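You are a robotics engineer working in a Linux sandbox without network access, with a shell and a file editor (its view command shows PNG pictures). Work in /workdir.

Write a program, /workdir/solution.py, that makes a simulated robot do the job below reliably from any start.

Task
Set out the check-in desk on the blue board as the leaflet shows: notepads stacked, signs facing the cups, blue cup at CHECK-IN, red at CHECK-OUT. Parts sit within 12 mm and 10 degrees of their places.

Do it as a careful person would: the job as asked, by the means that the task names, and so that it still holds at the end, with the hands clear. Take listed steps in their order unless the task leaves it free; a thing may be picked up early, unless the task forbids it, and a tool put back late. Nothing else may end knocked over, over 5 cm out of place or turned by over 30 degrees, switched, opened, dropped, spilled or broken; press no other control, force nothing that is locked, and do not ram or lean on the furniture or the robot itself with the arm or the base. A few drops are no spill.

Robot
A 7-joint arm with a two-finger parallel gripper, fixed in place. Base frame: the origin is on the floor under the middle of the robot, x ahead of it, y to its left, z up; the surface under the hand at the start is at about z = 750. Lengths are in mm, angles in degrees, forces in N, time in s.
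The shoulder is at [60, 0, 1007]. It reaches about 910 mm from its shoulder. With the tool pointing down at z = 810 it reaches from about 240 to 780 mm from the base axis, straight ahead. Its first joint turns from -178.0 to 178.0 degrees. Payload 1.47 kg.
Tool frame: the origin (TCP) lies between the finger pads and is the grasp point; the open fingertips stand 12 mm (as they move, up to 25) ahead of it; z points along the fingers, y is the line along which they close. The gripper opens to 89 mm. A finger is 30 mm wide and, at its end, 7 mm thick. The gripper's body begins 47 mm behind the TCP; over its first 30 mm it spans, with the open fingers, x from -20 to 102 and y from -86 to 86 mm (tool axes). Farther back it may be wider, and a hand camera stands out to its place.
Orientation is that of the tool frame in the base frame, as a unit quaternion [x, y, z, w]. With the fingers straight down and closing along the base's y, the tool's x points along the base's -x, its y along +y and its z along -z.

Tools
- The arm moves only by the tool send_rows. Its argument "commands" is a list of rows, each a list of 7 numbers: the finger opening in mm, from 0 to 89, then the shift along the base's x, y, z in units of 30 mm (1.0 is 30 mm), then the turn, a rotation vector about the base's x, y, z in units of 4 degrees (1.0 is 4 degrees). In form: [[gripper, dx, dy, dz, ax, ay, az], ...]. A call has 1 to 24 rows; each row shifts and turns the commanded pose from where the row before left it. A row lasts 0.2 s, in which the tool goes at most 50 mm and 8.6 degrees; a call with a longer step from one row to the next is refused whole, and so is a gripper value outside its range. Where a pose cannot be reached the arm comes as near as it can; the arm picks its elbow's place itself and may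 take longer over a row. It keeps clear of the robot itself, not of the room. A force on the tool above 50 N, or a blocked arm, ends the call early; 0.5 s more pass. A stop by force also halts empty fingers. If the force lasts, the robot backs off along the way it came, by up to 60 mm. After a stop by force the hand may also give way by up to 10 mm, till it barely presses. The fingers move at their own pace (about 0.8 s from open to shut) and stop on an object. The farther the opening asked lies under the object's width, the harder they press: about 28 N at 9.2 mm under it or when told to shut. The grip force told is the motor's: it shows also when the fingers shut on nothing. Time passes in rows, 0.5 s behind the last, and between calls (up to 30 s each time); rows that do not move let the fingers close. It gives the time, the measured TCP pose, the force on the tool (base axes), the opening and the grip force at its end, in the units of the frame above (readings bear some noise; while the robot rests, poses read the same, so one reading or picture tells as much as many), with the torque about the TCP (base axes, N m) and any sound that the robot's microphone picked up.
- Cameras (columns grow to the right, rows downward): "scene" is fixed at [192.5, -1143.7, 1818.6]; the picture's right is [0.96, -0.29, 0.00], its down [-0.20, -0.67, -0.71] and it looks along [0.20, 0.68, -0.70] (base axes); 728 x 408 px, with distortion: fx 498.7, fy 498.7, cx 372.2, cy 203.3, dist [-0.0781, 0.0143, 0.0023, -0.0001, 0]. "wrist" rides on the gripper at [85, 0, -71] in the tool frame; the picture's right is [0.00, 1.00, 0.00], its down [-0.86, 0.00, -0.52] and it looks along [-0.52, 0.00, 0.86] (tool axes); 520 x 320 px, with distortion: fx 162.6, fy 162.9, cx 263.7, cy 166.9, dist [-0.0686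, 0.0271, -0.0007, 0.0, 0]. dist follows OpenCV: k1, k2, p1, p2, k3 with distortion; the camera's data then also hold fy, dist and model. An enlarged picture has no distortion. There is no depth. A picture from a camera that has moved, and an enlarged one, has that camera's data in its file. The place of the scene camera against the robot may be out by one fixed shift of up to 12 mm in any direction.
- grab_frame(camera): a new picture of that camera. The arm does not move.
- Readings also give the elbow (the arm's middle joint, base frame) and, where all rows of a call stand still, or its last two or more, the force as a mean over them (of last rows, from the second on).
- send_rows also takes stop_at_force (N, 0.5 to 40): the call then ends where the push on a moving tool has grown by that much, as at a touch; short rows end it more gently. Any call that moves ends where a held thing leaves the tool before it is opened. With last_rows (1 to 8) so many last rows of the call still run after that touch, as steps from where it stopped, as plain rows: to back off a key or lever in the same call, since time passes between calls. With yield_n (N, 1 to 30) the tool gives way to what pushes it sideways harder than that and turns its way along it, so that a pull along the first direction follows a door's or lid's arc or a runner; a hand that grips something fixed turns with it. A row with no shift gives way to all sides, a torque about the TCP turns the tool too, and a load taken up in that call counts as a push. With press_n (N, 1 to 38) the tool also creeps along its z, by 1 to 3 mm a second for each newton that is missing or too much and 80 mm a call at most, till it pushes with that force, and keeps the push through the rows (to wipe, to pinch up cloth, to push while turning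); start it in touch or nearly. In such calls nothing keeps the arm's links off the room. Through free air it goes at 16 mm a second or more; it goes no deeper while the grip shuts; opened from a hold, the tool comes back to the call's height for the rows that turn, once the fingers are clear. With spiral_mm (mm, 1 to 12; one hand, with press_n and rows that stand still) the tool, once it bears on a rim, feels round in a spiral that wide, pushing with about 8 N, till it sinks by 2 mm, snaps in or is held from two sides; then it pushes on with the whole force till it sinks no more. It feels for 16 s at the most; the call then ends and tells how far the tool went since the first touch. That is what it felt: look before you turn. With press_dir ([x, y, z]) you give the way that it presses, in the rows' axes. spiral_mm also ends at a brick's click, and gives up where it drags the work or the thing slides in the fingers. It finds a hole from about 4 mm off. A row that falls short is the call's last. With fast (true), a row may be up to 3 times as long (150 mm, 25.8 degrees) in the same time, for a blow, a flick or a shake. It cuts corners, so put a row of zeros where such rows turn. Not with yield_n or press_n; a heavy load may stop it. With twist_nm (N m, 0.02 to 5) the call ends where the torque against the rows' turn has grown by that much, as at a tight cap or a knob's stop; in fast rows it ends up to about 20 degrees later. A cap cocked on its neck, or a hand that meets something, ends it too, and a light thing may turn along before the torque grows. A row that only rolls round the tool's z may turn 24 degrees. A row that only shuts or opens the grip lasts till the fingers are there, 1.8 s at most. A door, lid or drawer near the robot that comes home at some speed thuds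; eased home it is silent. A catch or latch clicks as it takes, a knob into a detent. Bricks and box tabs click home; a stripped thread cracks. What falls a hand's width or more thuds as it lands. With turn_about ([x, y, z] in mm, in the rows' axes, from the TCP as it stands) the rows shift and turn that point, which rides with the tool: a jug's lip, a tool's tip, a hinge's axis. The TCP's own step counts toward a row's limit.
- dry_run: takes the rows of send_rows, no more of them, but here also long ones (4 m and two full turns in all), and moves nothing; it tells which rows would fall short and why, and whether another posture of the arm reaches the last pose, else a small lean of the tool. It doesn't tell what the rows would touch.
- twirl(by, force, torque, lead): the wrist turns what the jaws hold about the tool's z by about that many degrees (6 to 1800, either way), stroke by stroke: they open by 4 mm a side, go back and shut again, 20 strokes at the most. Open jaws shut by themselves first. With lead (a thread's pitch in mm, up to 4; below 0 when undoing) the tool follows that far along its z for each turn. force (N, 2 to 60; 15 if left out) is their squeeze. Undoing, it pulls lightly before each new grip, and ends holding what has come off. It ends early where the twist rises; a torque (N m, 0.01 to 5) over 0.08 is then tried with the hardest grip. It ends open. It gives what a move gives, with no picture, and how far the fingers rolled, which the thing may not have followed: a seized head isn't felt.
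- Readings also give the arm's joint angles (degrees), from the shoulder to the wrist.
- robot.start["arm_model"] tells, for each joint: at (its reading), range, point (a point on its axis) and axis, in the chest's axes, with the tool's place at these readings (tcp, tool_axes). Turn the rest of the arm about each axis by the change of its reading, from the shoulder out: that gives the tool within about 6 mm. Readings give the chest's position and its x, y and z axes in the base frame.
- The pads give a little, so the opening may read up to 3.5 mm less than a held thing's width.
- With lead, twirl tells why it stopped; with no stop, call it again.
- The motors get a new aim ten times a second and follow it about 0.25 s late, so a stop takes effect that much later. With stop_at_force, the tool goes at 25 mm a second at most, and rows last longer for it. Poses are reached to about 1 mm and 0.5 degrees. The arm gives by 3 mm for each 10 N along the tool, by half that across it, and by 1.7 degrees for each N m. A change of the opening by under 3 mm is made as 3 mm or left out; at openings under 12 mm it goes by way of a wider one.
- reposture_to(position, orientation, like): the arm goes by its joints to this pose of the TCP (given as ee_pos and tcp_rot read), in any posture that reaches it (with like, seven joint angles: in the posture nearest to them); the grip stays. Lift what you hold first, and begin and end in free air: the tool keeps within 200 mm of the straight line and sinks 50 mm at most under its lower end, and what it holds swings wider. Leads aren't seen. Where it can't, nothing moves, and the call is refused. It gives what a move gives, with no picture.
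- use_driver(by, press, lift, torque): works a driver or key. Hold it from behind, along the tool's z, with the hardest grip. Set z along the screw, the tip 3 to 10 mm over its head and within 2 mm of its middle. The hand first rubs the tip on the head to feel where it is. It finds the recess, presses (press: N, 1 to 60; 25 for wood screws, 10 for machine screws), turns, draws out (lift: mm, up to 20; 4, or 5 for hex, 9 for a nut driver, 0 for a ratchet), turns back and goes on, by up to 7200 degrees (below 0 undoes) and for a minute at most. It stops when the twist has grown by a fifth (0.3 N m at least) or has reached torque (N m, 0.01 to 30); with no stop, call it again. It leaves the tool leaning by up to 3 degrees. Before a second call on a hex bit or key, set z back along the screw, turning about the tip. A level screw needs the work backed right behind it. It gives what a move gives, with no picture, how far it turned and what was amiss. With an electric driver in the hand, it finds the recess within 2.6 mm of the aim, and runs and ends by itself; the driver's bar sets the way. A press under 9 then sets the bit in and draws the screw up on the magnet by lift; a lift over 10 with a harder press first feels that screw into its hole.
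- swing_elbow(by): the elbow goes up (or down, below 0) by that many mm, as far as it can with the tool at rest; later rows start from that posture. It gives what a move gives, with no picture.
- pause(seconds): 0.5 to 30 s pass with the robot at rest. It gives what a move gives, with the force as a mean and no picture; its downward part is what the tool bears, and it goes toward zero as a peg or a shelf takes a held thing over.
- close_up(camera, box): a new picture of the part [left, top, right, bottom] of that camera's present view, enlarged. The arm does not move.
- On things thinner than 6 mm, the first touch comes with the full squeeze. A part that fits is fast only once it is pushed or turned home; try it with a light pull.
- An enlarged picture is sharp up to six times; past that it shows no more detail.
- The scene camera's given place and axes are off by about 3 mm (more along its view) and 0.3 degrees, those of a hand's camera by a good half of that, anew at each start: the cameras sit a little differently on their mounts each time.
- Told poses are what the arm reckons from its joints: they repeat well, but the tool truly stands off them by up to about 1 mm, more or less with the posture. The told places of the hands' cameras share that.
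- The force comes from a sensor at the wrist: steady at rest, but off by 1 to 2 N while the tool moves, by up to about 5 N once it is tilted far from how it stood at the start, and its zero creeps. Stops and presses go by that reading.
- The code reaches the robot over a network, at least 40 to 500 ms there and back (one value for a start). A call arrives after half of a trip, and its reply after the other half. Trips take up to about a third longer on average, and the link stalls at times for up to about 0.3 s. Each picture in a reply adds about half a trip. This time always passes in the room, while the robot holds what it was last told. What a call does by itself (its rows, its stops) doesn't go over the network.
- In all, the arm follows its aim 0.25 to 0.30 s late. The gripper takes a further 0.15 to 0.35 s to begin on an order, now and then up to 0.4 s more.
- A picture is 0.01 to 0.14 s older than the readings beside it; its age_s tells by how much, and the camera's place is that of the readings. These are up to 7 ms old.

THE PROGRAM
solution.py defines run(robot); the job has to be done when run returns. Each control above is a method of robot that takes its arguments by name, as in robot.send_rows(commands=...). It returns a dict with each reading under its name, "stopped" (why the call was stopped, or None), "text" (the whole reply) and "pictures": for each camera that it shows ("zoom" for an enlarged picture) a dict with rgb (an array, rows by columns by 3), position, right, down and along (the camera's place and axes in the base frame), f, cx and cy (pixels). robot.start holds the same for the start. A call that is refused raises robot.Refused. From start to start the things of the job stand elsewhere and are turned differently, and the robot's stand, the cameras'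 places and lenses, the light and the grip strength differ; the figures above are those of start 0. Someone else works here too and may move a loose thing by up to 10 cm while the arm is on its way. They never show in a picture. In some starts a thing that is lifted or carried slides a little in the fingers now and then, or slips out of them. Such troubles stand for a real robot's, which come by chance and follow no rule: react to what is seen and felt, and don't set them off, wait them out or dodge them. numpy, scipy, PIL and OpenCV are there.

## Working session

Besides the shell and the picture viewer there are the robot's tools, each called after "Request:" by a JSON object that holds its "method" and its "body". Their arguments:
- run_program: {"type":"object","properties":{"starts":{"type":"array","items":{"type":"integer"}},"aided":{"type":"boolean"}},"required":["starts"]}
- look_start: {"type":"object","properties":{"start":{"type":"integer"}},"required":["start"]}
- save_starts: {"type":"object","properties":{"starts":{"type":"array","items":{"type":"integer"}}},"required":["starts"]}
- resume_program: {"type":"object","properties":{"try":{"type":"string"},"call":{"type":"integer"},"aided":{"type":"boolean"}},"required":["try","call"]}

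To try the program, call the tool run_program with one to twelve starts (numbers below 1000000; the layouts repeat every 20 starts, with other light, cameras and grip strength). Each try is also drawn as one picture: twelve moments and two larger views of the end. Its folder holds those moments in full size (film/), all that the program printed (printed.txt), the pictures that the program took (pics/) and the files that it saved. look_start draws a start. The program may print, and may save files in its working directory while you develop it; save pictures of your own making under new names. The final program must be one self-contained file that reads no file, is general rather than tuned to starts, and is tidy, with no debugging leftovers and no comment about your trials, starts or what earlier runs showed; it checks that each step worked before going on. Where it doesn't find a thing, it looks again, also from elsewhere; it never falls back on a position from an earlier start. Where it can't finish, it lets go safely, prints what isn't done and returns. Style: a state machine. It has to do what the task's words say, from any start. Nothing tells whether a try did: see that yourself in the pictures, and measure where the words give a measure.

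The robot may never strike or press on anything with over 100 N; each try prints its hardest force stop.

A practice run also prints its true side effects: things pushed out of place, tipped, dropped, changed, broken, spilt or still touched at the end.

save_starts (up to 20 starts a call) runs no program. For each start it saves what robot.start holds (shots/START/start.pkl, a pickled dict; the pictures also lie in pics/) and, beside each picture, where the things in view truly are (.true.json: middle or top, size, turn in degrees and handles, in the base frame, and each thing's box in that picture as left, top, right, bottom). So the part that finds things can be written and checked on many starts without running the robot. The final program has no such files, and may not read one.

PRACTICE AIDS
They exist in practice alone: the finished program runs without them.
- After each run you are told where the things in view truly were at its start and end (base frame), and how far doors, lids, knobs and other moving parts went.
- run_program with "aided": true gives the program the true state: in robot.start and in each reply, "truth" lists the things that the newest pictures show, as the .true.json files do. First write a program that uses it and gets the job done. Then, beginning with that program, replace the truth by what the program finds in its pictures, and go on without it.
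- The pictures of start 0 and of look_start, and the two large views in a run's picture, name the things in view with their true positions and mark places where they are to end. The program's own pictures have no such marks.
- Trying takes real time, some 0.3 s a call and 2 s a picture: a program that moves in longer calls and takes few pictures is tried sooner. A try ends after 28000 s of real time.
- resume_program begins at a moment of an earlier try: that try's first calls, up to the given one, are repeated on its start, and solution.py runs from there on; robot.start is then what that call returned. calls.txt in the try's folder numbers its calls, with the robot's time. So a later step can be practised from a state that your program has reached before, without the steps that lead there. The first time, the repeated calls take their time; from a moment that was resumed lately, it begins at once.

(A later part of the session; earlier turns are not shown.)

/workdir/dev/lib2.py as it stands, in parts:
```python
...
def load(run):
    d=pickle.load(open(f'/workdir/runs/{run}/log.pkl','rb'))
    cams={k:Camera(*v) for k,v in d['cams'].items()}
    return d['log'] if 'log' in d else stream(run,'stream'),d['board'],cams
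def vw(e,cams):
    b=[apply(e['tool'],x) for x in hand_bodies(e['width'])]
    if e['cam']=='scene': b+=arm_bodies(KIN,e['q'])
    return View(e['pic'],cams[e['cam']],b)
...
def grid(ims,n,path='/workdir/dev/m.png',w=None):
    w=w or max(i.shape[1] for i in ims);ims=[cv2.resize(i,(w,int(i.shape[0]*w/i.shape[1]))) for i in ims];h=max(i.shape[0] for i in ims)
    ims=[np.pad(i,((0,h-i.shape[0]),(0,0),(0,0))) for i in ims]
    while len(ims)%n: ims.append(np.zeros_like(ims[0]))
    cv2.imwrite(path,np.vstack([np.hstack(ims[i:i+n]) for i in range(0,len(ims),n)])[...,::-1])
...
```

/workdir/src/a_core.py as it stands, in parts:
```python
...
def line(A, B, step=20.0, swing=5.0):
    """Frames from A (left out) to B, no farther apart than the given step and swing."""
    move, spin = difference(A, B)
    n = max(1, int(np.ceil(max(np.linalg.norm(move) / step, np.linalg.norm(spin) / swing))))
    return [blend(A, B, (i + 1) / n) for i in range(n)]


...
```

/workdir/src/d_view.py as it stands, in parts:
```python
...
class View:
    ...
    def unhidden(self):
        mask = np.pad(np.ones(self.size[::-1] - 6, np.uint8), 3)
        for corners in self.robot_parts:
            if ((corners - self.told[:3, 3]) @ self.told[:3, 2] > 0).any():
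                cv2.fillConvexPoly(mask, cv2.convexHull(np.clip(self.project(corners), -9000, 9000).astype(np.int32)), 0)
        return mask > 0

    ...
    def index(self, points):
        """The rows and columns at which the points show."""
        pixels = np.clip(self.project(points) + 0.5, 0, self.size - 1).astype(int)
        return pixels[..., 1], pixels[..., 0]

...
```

View /workdir/runs/029_start146/film.png

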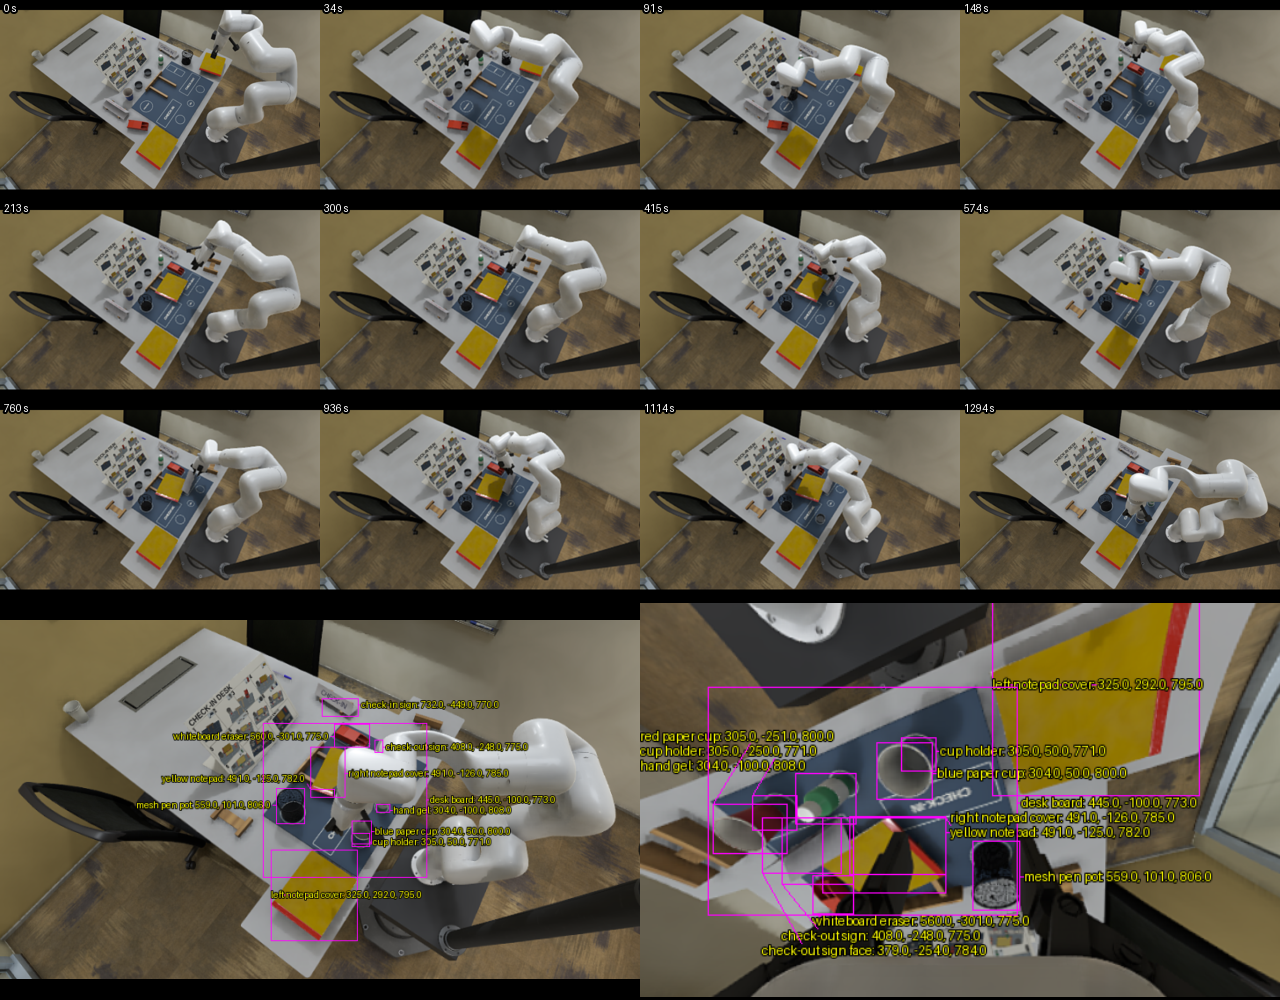

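```bash
cd /workdir; cat src/d_view.py
```

```text
# --------------------------------------------------------------------------
# Pictures
# --------------------------------------------------------------------------


def small_move(change):
    """The frame for a shift (mm) and a rotation vector (degrees)."""
    T = shift(*change[:3])
    T[:3, :3] = Rotation.from_rotvec(change[3:], degrees=True).as_matrix()
    return T


def ramp(value, zero, one):
    return np.clip((value - zero) / (one - zero), 0, 1)


COLOURS = ("red", "yellow", "green", "blue", "board", "black", "dark", "grey", "dull", "white", "red ink", "dark ink")


def colour_maps(rgb):
    """How far each pixel has each of the COLOURS; the desk's top has the value 1 in the picture."""
    r, g, b = np.moveaxis(rgb, -1, 0)
    most, value = rgb.max(-1) + 0.08, rgb.mean(-1)
    blue = ramp((b - np.maximum(r, g)) / most, 0.21, 0.29)
    paper = cv2.morphologyEx(rgb, cv2.MORPH_CLOSE, np.ones((7, 7), np.uint8))
    unyellowed = np.dstack([r, g, b + 0.7 * np.clip(np.minimum(r, g) - b, 0, None)])   # the notepads tint what stands by them
    neutral, plain, grey = (ramp((image.max(-1) - image.min(-1)) / (image.max(-1) + 0.08), 0.26, 0.16)
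                            for image in (rgb, paper, unyellowed))
    depth = 1 - rgb / (paper + 1e-3)
    written = ramp(depth[..., 1], 0.05, 0.16) * ramp(paper[..., 1], 0.25, 0.4) * plain * ramp(g - b, 0.1, 0.05) * ramp(b - r, 0.1, 0.05)
    ink = ramp(cv2.GaussianBlur(written, (0, 0), 3), 0.03, 0.2)
    lit = 0.4 + 0.6 * ramp(cv2.GaussianBlur(paper[..., 1], (0, 0), 2), 0.5, 0.65)
    depth = cv2.GaussianBlur(depth * written[..., None], (0, 0), 3)
    redness = ramp(depth[..., 0] / (depth[..., 1] + 1e-4), 0.88, 0.72)
    return np.dstack([
        ramp((r - np.maximum(g, b)) / most, 0.26, 0.42),
        ramp((np.minimum(r, g) - b) / most, 0.38, 0.55),
        ramp((g - np.maximum(r, b)) / most, 0.07, 0.18),
        blue,
        ramp((b - r) / most, 0.12, 0.22) * ramp((b - g) / most, 0.02, 0.08) * (1 - blue),
        ramp(most, 0.5, 0.36),
        ramp(value, 0.5, 0.33),
        grey * ramp(value, 0.75, 0.55) * ramp(value, 0.08, 0.24),
        neutral * ramp(value, 0.75, 0.55),
        neutral * ramp(value, 0.2, 0.4) * (1 - 0.5 * ink),
        ink * lit * redness,
        ink * lit * (1 - redness)])


@dataclass
class Camera:
    """What has been learnt about a camera: how it truly sits, and the colour that it gives to white."""
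    correction: np.ndarray
    white: np.ndarray


class View:
    """A picture, with the parts of the robot that may be in the way."""

    def __init__(self, picture, camera, robot_parts):
        self.camera, self.robot_parts = camera, robot_parts
        self.rgb = cv2.GaussianBlur(picture["rgb"].astype(np.float32), (0, 0), 0.7)
        self.size = np.array(self.rgb.shape[1::-1])
        self.told = shift(*picture["position"])
        self.told[:3, :3] = Rotation.from_matrix(np.array([picture[k] for k in ("right", "down", "along")]).T).as_matrix()
        self.focal = np.array([picture["f"], picture.get("fy", picture["f"])])
        self.centre = np.array([picture["cx"], picture["cy"]]) - 0.5
        self.distortion = picture.get("dist", np.zeros(5))

    @property
    def frame(self):
        return self.told @ self.camera.correction

    @cached_property
    def colours(self):
        return (255 * colour_maps(self.rgb / self.camera.white)).astype(np.uint8)

    @cached_property
    def contrast(self):
        return np.log(self.rgb / self.camera.white + 0.25)

    @cached_property
    def unhidden(self):
        mask = np.pad(np.ones(self.size[::-1] - 6, np.uint8), 3)
        for corners in self.robot_parts:
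            if ((corners - self.told[:3, 3]) @ self.told[:3, 2] > 0).any():
                cv2.fillConvexPoly(mask, cv2.convexHull(np.clip(self.project(corners), -9000, 9000).astype(np.int32)), 0)
        return mask > 0

    def project(self, points, frame=None):
        frame = self.frame if frame is None else frame
        local = (points - frame[:3, 3]) @ frame[:3, :3]
        depth = np.maximum(local[..., 2], 0.05 * np.abs(local[..., :2]).max(-1) + 1)
        x, y = local[..., 0] / depth, local[..., 1] / depth
        k1, k2, p1, p2, _ = self.distortion
        r2 = x * x + y * y
        gain = 1 + (k1 + k2 * np.minimum(r2, 6)) * np.minimum(r2, 6) + 2 * (p1 * y + p2 * x)
        return np.stack([x * gain + p2 * r2, y * gain + p1 * r2], -1) * self.focal + self.centre

    def index(self, points):
        """The rows and columns at which the points show."""
        pixels = np.clip(self.project(points) + 0.5, 0, self.size - 1).astype(int)
        return pixels[..., 1], pixels[..., 0]

    def shows(self, points, pieces=()):
        """Which points lie in the picture, hidden neither by the robot nor by the pieces, given with their frames."""
        shown = self.unhidden[self.index(points)]
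        for piece, T in pieces:
            back = inverse(T)
            shown[shown] = ~piece.hides(apply(back, self.frame[:3, 3]), apply(back, points[shown]))
        return shown


class Traces:
    """What one view shows across each sample of a part's lines."""
    HALF = 40

    def __init__(self, view, points, directions, sorts, lengths, reach):
        self.view, self.points, self.length = view, points, lengths.sum()
        self.pixels = view.project(points)
        along = view.project(points + directions) - self.pixels
        stretch = np.linalg.norm(along, axis=1) + 1e-6
        along /= stretch[:, None]
        self.across = along[:, ::-1] * [1, -1]
        self.scale = view.focal[0] / np.linalg.norm(points - view.frame[:3, 3], axis=1)
        self.weight = lengths * np.minimum(stretch / self.scale, 1) * np.minimum(self.scale, 1)
        self.pitch = np.clip((reach * self.scale + 4) / self.HALF, 0.35, 2.0)
        offsets = np.arange(-self.HALF, self.HALF + 1) * self.pitch[:, None]
        grid = self.pixels[:, None] + offsets[..., None] * self.across[:, None]
        gap = np.where(sorts == STEP, np.maximum(1, 0.5 * self.scale), 1.3 + 2.2 * self.scale)[:, None, None]
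        left, right, back, ahead, middle = (
            cv2.remap(view.contrast, (grid + gap * side[:, None]).astype(np.float32), None, cv2.INTER_LINEAR, borderMode=cv2.BORDER_REPLICATE)
            for side in (-self.across, self.across, -along, along, 0 * along))
        change, drift = (np.linalg.norm(d + 1.5 * (d - d.mean(-1, keepdims=True)), axis=-1) for d in (right - left, ahead - back))
        ridge = np.minimum(*(sorts[:, None] * (middle - side).mean(-1) for side in (left, right)))
        response = np.where(sorts[:, None] == STEP, change - 0.7 * drift, 3 * ridge)
        before, peak, after = response[:, :-2], response[:, 1:-1], response[:, 2:]
        is_peak = (peak > before) & (peak >= after) & (peak > 0.03)
        strength = is_peak * (1 - 0.1 / (np.maximum(peak, 0.03) + 0.07))
        place = offsets[:, 1:-1] + self.pitch[:, None] * (after - before) / np.where(is_peak, 2 * (2 * peak - before - after), np.inf)
        best = np.argsort(-strength, 1)[:, :6]
        self.strengths, self.places = (np.take_along_axis(a, best, 1) for a in (strength, place))

    def rates(self, moved_pixels):
        """How far each sample moves across its line for each of the trial moves."""
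        return np.stack([((pixels - self.pixels) * self.across).sum(1) for pixels in moved_pixels], 1)


def hand_bodies(opening):
    """The fingers and the front of the palm as convex bodies in the tool frame, a little too large."""
    tip, half = fingertip(opening), opening / 2
    knuckle_y = np.interp(opening, [4, 25, 50, 89], [54, 63, 73, 86])
    knuckle_z = np.interp(opening, [4, 25, 50, 89], [-39, -42, -52, -70])
    pad = extrusion(17, (half - 2, tip + 2), (half + 9, tip + 2), (half + 17, tip - 9), (half + 17, tip - 44), (half - 2, tip - 44))
    link = extrusion(14, (half - 2, tip - 40), (half + 24, tip - 34), (knuckle_y + 4, knuckle_z + 4), (knuckle_y + 4, knuckle_z - 20), (0, -55))
    palm = extrusion(27, (-54, -45), (54, -45), (54, -85), (-54, -85))
    return [body[:, [1, 0, 2]] * [1, side, 1] for body, side in ((pad, 1), (pad, -1), (link, 1), (link, -1), (palm, 1))]


def rod(a, b, radius):
    corners = radius * np.array([c for c in itertools.product((-1, 0, 1), repeat=3) if np.abs(c).sum() == 2]) * 0.8
    return np.vstack([a + corners, b + corners])


def arm_bodies(model, q):
    """The arm's links, the camera's bracket and the mast as convex bodies."""
    tool, points, axes = (a[0] for a in model.forward(np.array([q])))

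    def knuckle(point, axis, half_width):
        return rod(point - half_width * axis, point + half_width * axis, 62)

    chain = [knuckle(model.shoulder - [0, 0, 267], axes[0], 0), knuckle(model.shoulder, axes[0], 0),
             knuckle(model.shoulder, axes[1], 75), knuckle(points[3], axes[3], 65),
             knuckle(points[4] - 290 * axes[4], axes[3], 50), knuckle(points[4], axes[5], 40),
             knuckle(apply(tool, WRIST_IN_TOOL), axes[6], 0), knuckle(apply(tool, (0, 0, -95)), axes[6], 0)]
    return ([np.vstack(pair) for pair in zip(chain, chain[1:])]
            + [rod(apply(tool, (20, 0, -130)), apply(tool, CAMERA_IN_TOOL), 28), rod(*MAST, 32)])


def best_trial(traces, rates, trials, blur):
    """For each trial move, the share of the lines that it lays on something in the pictures."""
    total = np.zeros(len(trials))
    for trace, rate in zip(traces, rates):
        offsets = np.arange(-trace.HALF - 1, trace.HALF + 2) * trace.pitch[:, None]
        width = np.maximum(blur * trace.scale, 0.8)[:, None, None]
        table = (trace.strengths[:, None] * np.exp(-0.5 * ((offsets[..., None] - trace.places[:, None]) / width) ** 2)).max(2)
        table = (table * trace.weight[:, None]).astype(np.float32)
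        index = ((rate / trace.pitch[:, None]).astype(np.float32) @ trials.T.astype(np.float32) + trace.HALF + 1.5)
        total += np.take_along_axis(table, np.clip(index, 0, 2 * trace.HALF + 2).astype(np.int32), 1).sum(0)
    return total / sum(trace.weight.sum() for trace in traces)


def settle(traces, rates, change, spread, blurs=(2.5, 1.8, 1.2, 1.0, 1.0), known=0.0):
    """Least squares on the nearest edges. Gives the move, and the share of the lines that the pictures show."""
    strengths, places, scale, weight = (np.concatenate([getattr(trace, key) for trace in traces])
                                        for key in ("strengths", "places", "scale", "weight"))
    rates, rows = np.vstack(rates), np.arange(len(scale))
    for blur in blurs:
        width = np.maximum(blur * scale, 0.8)
        fits = strengths * np.exp(-0.5 * ((places - (rates @ change)[:, None]) / width[:, None]) ** 2)
        nearest = fits.argmax(1)
        trust = fits[rows, nearest] * weight / width ** 2 / 10
        change = np.linalg.solve((rates.T * trust) @ rates + np.diag(spread ** -2.0),
                                 (rates.T * trust) @ places[rows, nearest] - known / spread ** 2)
    return change, fits[rows, nearest] @ weight / weight.sum()


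def trace_lines(view, T, lines, reach, in_front=()):
    points = apply(T, lines[:, :3])
    shown = view.shows(points, in_front)
    if shown.sum() < 4:
        return None
    return Traces(view, points[shown], lines[shown, 3:6] @ T[:3, :3].T, lines[shown, 12], lines[shown, 13], reach)


def pose_rates(trace, T):
    """Rates for shifts along and turns about the axes of the frame T."""
    return trace.rates([trace.view.project(apply(T @ small_move(0.1 * unit) @ inverse(T), trace.points)) for unit in np.eye(6)]) * 10


def trial_moves(reach, swing, n=6):
    steps = np.linspace(-1, 1, 2 * n + 1)
    return np.array(list(itertools.product(reach * steps, reach * steps, [0], [0], [0], swing * steps if swing else [0])))


def tumble(traces, rates, reach, swing):
    """The best move in all six ways, found by drawing trials ever closer round the best so far."""
    random, best, spread = np.random.default_rng(0), np.zeros(6), np.repeat([reach, swing], 3) / 2
    for share in (1, 0.5, 0.25):
        trials = best + share * spread * np.vstack([np.zeros(6), random.normal(size=(500, 6))])
        best = trials[best_trial(traces, rates, trials, max(share * reach / 4, 1.5)).argmax()]
    return best
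```

```bash
cd /workdir; cat src/e_find.py; cat dev/lib2.py
```

```text
BOARD_LINES = np.vstack(
    [mark(ring(radius, 0, x, y), UP, BRIGHT_LINE, 9) for x, y, radius in (
        (115, 200, 45), (-140, 150, 32), (-140, -150, 32), (-140, 0, 25))]
    + [mark(oblong(x - a, x + a, y - b, y + b, 0), UP, BRIGHT_LINE, 9) for x, y, a, b in (
        (115, -200, 74, 30), (-50, 150, 38, 107), (-50, -150, 38, 107))]
    + [mark(oblong(-200, 200, -270, 270, -1.5), UP, STEP, 18)])
WORK_AREA = (170, -800), (920, 650)
SEATED, LEVEL, PROPPED, LOOSE = (0.3, 0.1), (3, 0.1), (1.5, 1.5), (10, 10)   # by how much a part's height and tilt are in doubt
MOUNT_PLAY = {"wrist": np.array([1.5, 1.5, 1.5, 0.15, 0.15, 0.15]), "scene": np.array([8, 8, 8, 0.35, 0.35, 0.35])}


def balance(views, camera):
    """Takes the paler spots in front of the robot for white; most of them are the desk's top."""
    points = np.array(list(itertools.product(range(230, 800, 12), range(-450, 350, 12), [TABLE])))
    seen = np.vstack([view.rgb[view.index(points)][view.shows(points)] for view in views if view.camera is camera])
    paleness = seen.min(1)
    camera.white = np.median(seen[paleness > np.percentile(paleness, 50)], 0)


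def align_board(views, board, reach, swing):
    traces = [trace for trace in (trace_lines(view, board, BOARD_LINES, reach + 5 * swing) for view in views) if trace]
    if not traces:
        return board, 0.0
    trials = trial_moves(reach, swing)
    scores = best_trial(traces, [pose_rates(trace, board) for trace in traces], trials, reach / 6)
    return board @ small_move(trials[scores.argmax()]), scores.max()


def calibrate(views, board, cameras):
    """Fits the board's pose and the cameras' mounts to the printed outlines."""
    apparent, _ = align_board([view for view in views if view.camera is cameras["scene"]], board, 24, 0)
    scene = next(view for view in views if view.camera is cameras["scene"])
    mounts = {"wrist": np.zeros(6), "scene": np.r_[(board - apparent)[:3, 3] @ scene.told[:3, :3], 0, 0, 0]}
    spread = np.r_[50, 50, 0.01, 0.01, 0.01, 20, MOUNT_PLAY["wrist"], MOUNT_PLAY["scene"]]
    for blurs in ((5, 4, 3, 2), (2.5, 2, 1.5, 1), (1, 1, 1)):
        for name, camera in cameras.items():
            camera.correction = small_move(mounts[name])
        traces = [trace for trace in (trace_lines(view, board, BOARD_LINES, 2 * blurs[0]) for view in views) if trace]
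        rates = []
        for trace in traces:
            view = trace.view
            mount = 10 * trace.rates([view.project(trace.points, view.frame @ small_move(0.1 * unit)) for unit in np.eye(6)])
            rates.append(np.hstack([pose_rates(trace, board)] + [mount * (view.camera is cameras[name]) for name in mounts]))
        change, share = settle(traces, rates, np.zeros(18), spread, blurs, np.r_[np.zeros(6), mounts["wrist"], mounts["scene"]])
        board = board @ small_move(change[:6])
        mounts = {"wrist": mounts["wrist"] + change[6:12], "scene": mounts["scene"] + change[12:]}
    for name, camera in cameras.items():
        camera.correction = small_move(mounts[name])
    DBG("  calibrated", board[:3, 3].round(1), round(yaw_of(board), 2), mounts["wrist"].round(2), mounts["scene"].round(2), round(share, 2))
    return board, share


@dataclass
class Sighting:
    frame: np.ndarray
    edges: float      # the share of the part's lines that the pictures show in that pose
    colours: float    # the same for its colours
    coverage: float   # how much of the part is in sight, summed over the views

    @property
    def score(self):
        return self.edges * self.colours


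def middle_of(look):
    corners = np.vstack([piece.corners for piece in look])
    return (corners.min(0) + corners.max(0)) / 2


def resting(look, attitude):
    """The frame of a part that is turned so, with its middle over the origin and its lowest point level with it."""
    T = attitude @ shift(*-middle_of(look))
    return shift(0, 0, -min(apply(T, piece.corners)[:, 2].min() for piece in look)) @ T


def trace_part(view, look, T, reach, others):
    """The traces of a part's lines in a view, and the share of those lines that is in sight."""
    eye = apply(inverse(T), view.frame[:3, 3])
    lines = [piece.lines(eye) for piece in look]
    length = sum(rows[:, 13].sum() for rows in lines)
    if look is not LOOKS["pot"]:
        for piece in look:
            lines = [rows if piece is own else rows[~piece.hides(eye, rows[:, :3])] for own, rows in zip(look, lines)]
    trace = trace_lines(view, T, np.vstack(lines), reach, others)
    return trace, trace.length / length if trace else 0.0


def colour_share(views, look, T, others):
    """How well the spots on a part have their colours."""
    sums, counts = {}, {}
    for view, piece in itertools.product(views, look):
        sight = apply(inverse(T), view.frame[:3, 3]) - piece.spots
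        facing = (sight * piece.normals).sum(1) / np.linalg.norm(sight, axis=1)
        spots = apply(T, piece.spots)
        weight = np.clip(facing - 0.15, 0, None) * view.shows(spots, others + [(own, T) for own in look if own is not piece and look is not LOOKS["pot"]])
        found = view.colours[view.index(spots)] / 255
        for colour in set(piece.colours):
            some = piece.colours == colour
            sums[colour] = sums.get(colour, 0) + weight[some] @ found[some, COLOURS.index(colour)]
            counts[colour] = counts.get(colour, 0) + weight[some].sum()
    shares = {colour: (sums[colour] + 1.5) / (counts[colour] + 2) for colour in sums}
    weights = [np.sqrt(counts[colour]) + 1e-3 for colour in shares]
    return float(np.exp(np.average(np.log(list(shares.values())), weights=weights)))


def fit(views, look, T, reach, swing, others=(), play=SEATED):
    """The pose near T in which a part's lines lie best on the pictures. `play` lets its height and tilt change."""
    others = [(piece, frame) for piece, frame in others if np.linalg.norm((frame - T)[:3, 3]) < 250]
    size = max(np.linalg.norm(piece.corners - middle_of(look), axis=1).max() for piece in look)
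    spread = np.array([30, 30, play[0], play[1], play[1], 20 if swing else 0.01])
    for wide in (True, False):
        pivot = shift(*apply(T, middle_of(look)))
        traced = [trace_part(view, look, T, reach + size * np.radians(swing) * 0.7 if wide else 4, others) for view in views]
        traces = [trace for trace, _ in traced if trace]
        if not traces:
            return Sighting(T, 0.0, 0.0, 0.0)
        views, rates = [trace.view for trace in traces], [pose_rates(trace, pivot) for trace in traces]
        change = np.zeros(6)
        if wide and play is LOOSE:
            change = tumble(traces, rates, reach, swing)
        elif wide:
            trials = trial_moves(reach, swing)
            change = trials[best_trial(traces, rates, trials, reach / 6).argmax()]
        change, share = settle(traces, rates, change, spread, (2.5, 1.8, 1.2) if wide else (1.5, 1.2, 1.0, 1.0))
        T = pivot @ small_move(change) @ inverse(pivot) @ T
    return Sighting(T, share, colour_share(views, look, T, others), sum(share for _, share in traced))


class ColourVolume:
    """For a grid of points over the desk, the colours that the views show there on average."""
    CELL, LAYER, LAYERS = 5.0, 12.0, 12

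    def __init__(self, views, low, high):
        self.low = np.array([*low, TABLE + 4.0])
        axes = [np.arange(a, b, self.CELL) for a, b in zip(low, high)] + [self.low[2] + self.LAYER * np.arange(self.LAYERS)]
        points = np.stack(np.meshgrid(*axes, indexing="ij"), -1).astype(np.float32)
        total, count = np.zeros(points.shape[:3] + (len(COLOURS),), np.uint16), np.zeros(points.shape[:3], np.float32)
        for view in views:
            index = view.index(points)
            shown = view.unhidden[index]
            total[shown] += view.colours[index[0][shown], index[1][shown]]
            count += shown
        self.maps = np.ascontiguousarray((total / (255 * (count[..., None] + 0.5))).transpose(3, 2, 0, 1), np.float32)
        self.padded = np.pad(self.maps, ((0, 0), (0, 0), (32, 32), (32, 32)))

    def mean(self, colour, points):
        """For each place on the grid, the mean of a colour over the points laid round it."""
        _, _, rows, columns = self.maps.shape
        cells = (points[:, :2] / self.CELL).round().astype(int) + 32
        layers = np.clip(((points[:, 2] - self.low[2]) / self.LAYER).round(), 0, self.LAYERS - 1).astype(int)
        maps = self.padded[COLOURS.index(colour)]
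        return sum(maps[k, i:i + rows, j:j + columns] for (i, j), k in zip(cells, layers)) / len(points)

    def places(self, look, poses, near=None):
        """The frames, of the given poses shifted over the desk, in which the colours suit the part; the best first.

        Given a point that it should be `near`, that counts too, as does a white part having no white round it."""
        spots, normals, colours = (np.concatenate([getattr(piece, key) for piece in look]) for key in ("spots", "normals", "colours"))
        corners = np.vstack([piece.corners for piece in look])
        headings = ring(1, 0)[:-1:2]
        scores = np.zeros((len(poses), *self.maps.shape[2:]), np.float32)
        for score, T in zip(scores, poses):
            shown = (normals @ T[:3, :3].T)[:, 2] > -0.3
            groups = {colour: apply(T, spots[shown & (colours == colour)]) for colour in set(colours[shown])}
            if groups:
                main = min(groups, key=lambda colour: (colour in ("white", "dark"), -len(groups[colour])))
                lettered = main.endswith("ink")
                weights = [1 if lettered else np.sqrt(len(points)) for points in groups.values()]
                inside = np.average([np.log(self.mean(colour, points[::len(points) // 30 + 1]) + 0.05) for colour, points in groups.items()], 0, weights)
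                outline = apply(T, corners)
                around = outline[(outline @ headings.T).argmax(0)] * [1, 1, 0] + 14 * headings + [0, 0, groups[main][:, 2].mean()]
                score[:] = (np.exp(inside) - 0.6 * (not lettered) * self.mean(main, around)
                            + 0.2 * (near is not None and "white" in groups) * (1 - self.mean("white", around)))
        if near is not None:
            cells = self.low[:2] + self.CELL * np.moveaxis(np.indices(scores.shape[1:]), 0, -1)
            scores *= 1 - 0.4 * ramp(np.linalg.norm(cells - near, axis=-1), 60, 260)
        shapes = np.array([apply(T, [(0, 0, 0), (0, 0, 50), (50, 0, 0)]) for T in poses])
        while scores.max() > 0.15:
            k, i, j = np.unravel_index(scores.argmax(), scores.shape)
            yield shift(*(self.low[:2] + self.CELL * np.array([i, j]))) @ poses[k]
            alike = np.linalg.norm(shapes - shapes[k], axis=2).max(1) < 24
            scores[alike, max(i - 4, 0):i + 5, max(j - 4, 0):j + 5] = 0


def find_board(views, cameras):
    """The board's frame, or None. Calibrates the cameras on the way."""
    for camera in cameras.values():
        balance(views, camera)
    volume = ColourVolume(views, *WORK_AREA)
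    mask = cv2.morphologyEx((volume.maps[COLOURS.index("board"), 0] > 0.4).astype(np.uint8), cv2.MORPH_OPEN, np.ones((3, 3)))
    count, labels = cv2.connectedComponents(cv2.morphologyEx(mask, cv2.MORPH_CLOSE, np.ones((7, 7))))
    if count < 2:
        return None
    cells = np.argwhere(labels == np.bincount(labels[labels > 0]).argmax())
    middle, sides, angle = cv2.minAreaRect((volume.low[:2] + volume.CELL * cells).astype(np.float32))
    guess = flat(*middle, TABLE + BOARD_THICKNESS, angle + 90 * (sides[0] > sides[1]))
    close = [view for view in views if view.camera is cameras["wrist"]]
    board, _ = max((align_board(close, guess @ turn("z", half), 18, 3) for half in (0, 180)), key=lambda found: found[1])
    board, share = calibrate(views, board, cameras)
    return board if share > 0.3 else None
from lib import *
def stream(run,name):
    out=[]
    with open(f'/workdir/runs/{run}/{name}.pkl','rb') as f:
        while f.peek(1): out.append(pickle.load(f))
    return out
def load(run):
    d=pickle.load(open(f'/workdir/runs/{run}/log.pkl','rb'))
    cams={k:Camera(*v) for k,v in d['cams'].items()}
    return d['log'] if 'log' in d else stream(run,'stream'),d['board'],cams
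def vw(e,cams):
    b=[apply(e['tool'],x) for x in hand_bodies(e['width'])]
    if e['cam']=='scene': b+=arm_bodies(KIN,e['q'])
    return View(e['pic'],cams[e['cam']],b)
def rgb8(v,g=170): return np.clip(v.rgb/v.camera.white*g,0,255).astype(np.uint8)
def grid(ims,n,path='/workdir/dev/m.png',w=None):
    w=w or max(i.shape[1] for i in ims);ims=[cv2.resize(i,(w,int(i.shape[0]*w/i.shape[1]))) for i in ims];h=max(i.shape[0] for i in ims)
    ims=[np.pad(i,((0,h-i.shape[0]),(0,0),(0,0))) for i in ims]
    while len(ims)%n: ims.append(np.zeros_like(ims[0]))
    cv2.imwrite(path,np.vstack([np.hstack(ims[i:i+n]) for i in range(0,len(ims),n)])[...,::-1])
def desks(run):
    B=pickle.load(open(f'/workdir/runs/{run}/log.pkl','rb'))['board'];out=[]
    for s in stream(run,'desks'):
        d=Desk(B);d.nested=s['nested'];d.fixtures=s['fixtures']
        for p,x in zip(d.parts,s['parts']): p.__dict__.update(x)
        out.append((s['tag'],d,s))
    return out
```

```bash
cd /workdir/dev; cat > t50.py <<'E'
from lib2 import *
import sys
ims=[]
for run in sys.argv[1:]:
    log,B,cams=load(run)
    vs=[vw(e,cams) for e in log if e['tag'].startswith('SURVEY')]
    xs=np.arange(950,50,-2.5);ys=np.arange(750,-950,-2.5)
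    P=np.stack(np.meshgrid(xs,ys,[750.],indexing='ij'),-1)[:,:,0]
    tot=np.zeros(P.shape);n=np.zeros(P.shape[:2])
    for v in vs:
        i=v.index(P);s=v.unhidden[i];tot[s]+=(v.rgb/v.camera.white)[i][s];n+=s
    im=np.clip(tot/np.maximum(n,1)[...,None]*170,0,255).astype(np.uint8)
    for x in (100,200,300): cv2.line(im,(0,int((950-x)/2.5)),(20,int((950-x)/2.5)),(255,0,0),1)
    for y in range(-900,800,100): cv2.line(im,(int((750-y)/2.5),345),(int((750-y)/2.5),360),(255,0,0) if y else (0,255,0),1)
    cv2.putText(im,run,(5,15),0,0.5,(255,255,0))
    ims.append(im)
grid(ims,2)
E
OMP_NUM_THREADS=1 python3 t50.py 029_start146 029_start151 029_start141 029_start140 029_start149 029_start143; ls ../runs | grep -E '^018|^023' | head -30
```

```text
018_start78
018_start79
018_start80
018_start81
018_start82
018_start83
018_start84
018_start85
018_start86
018_start87
018_start91
018_start92
023_start120
023_start121
023_start122
023_start123
023_start124
023_start125
023_start126
023_start127
023_start128
023_start129
023_start130
023_start131
```

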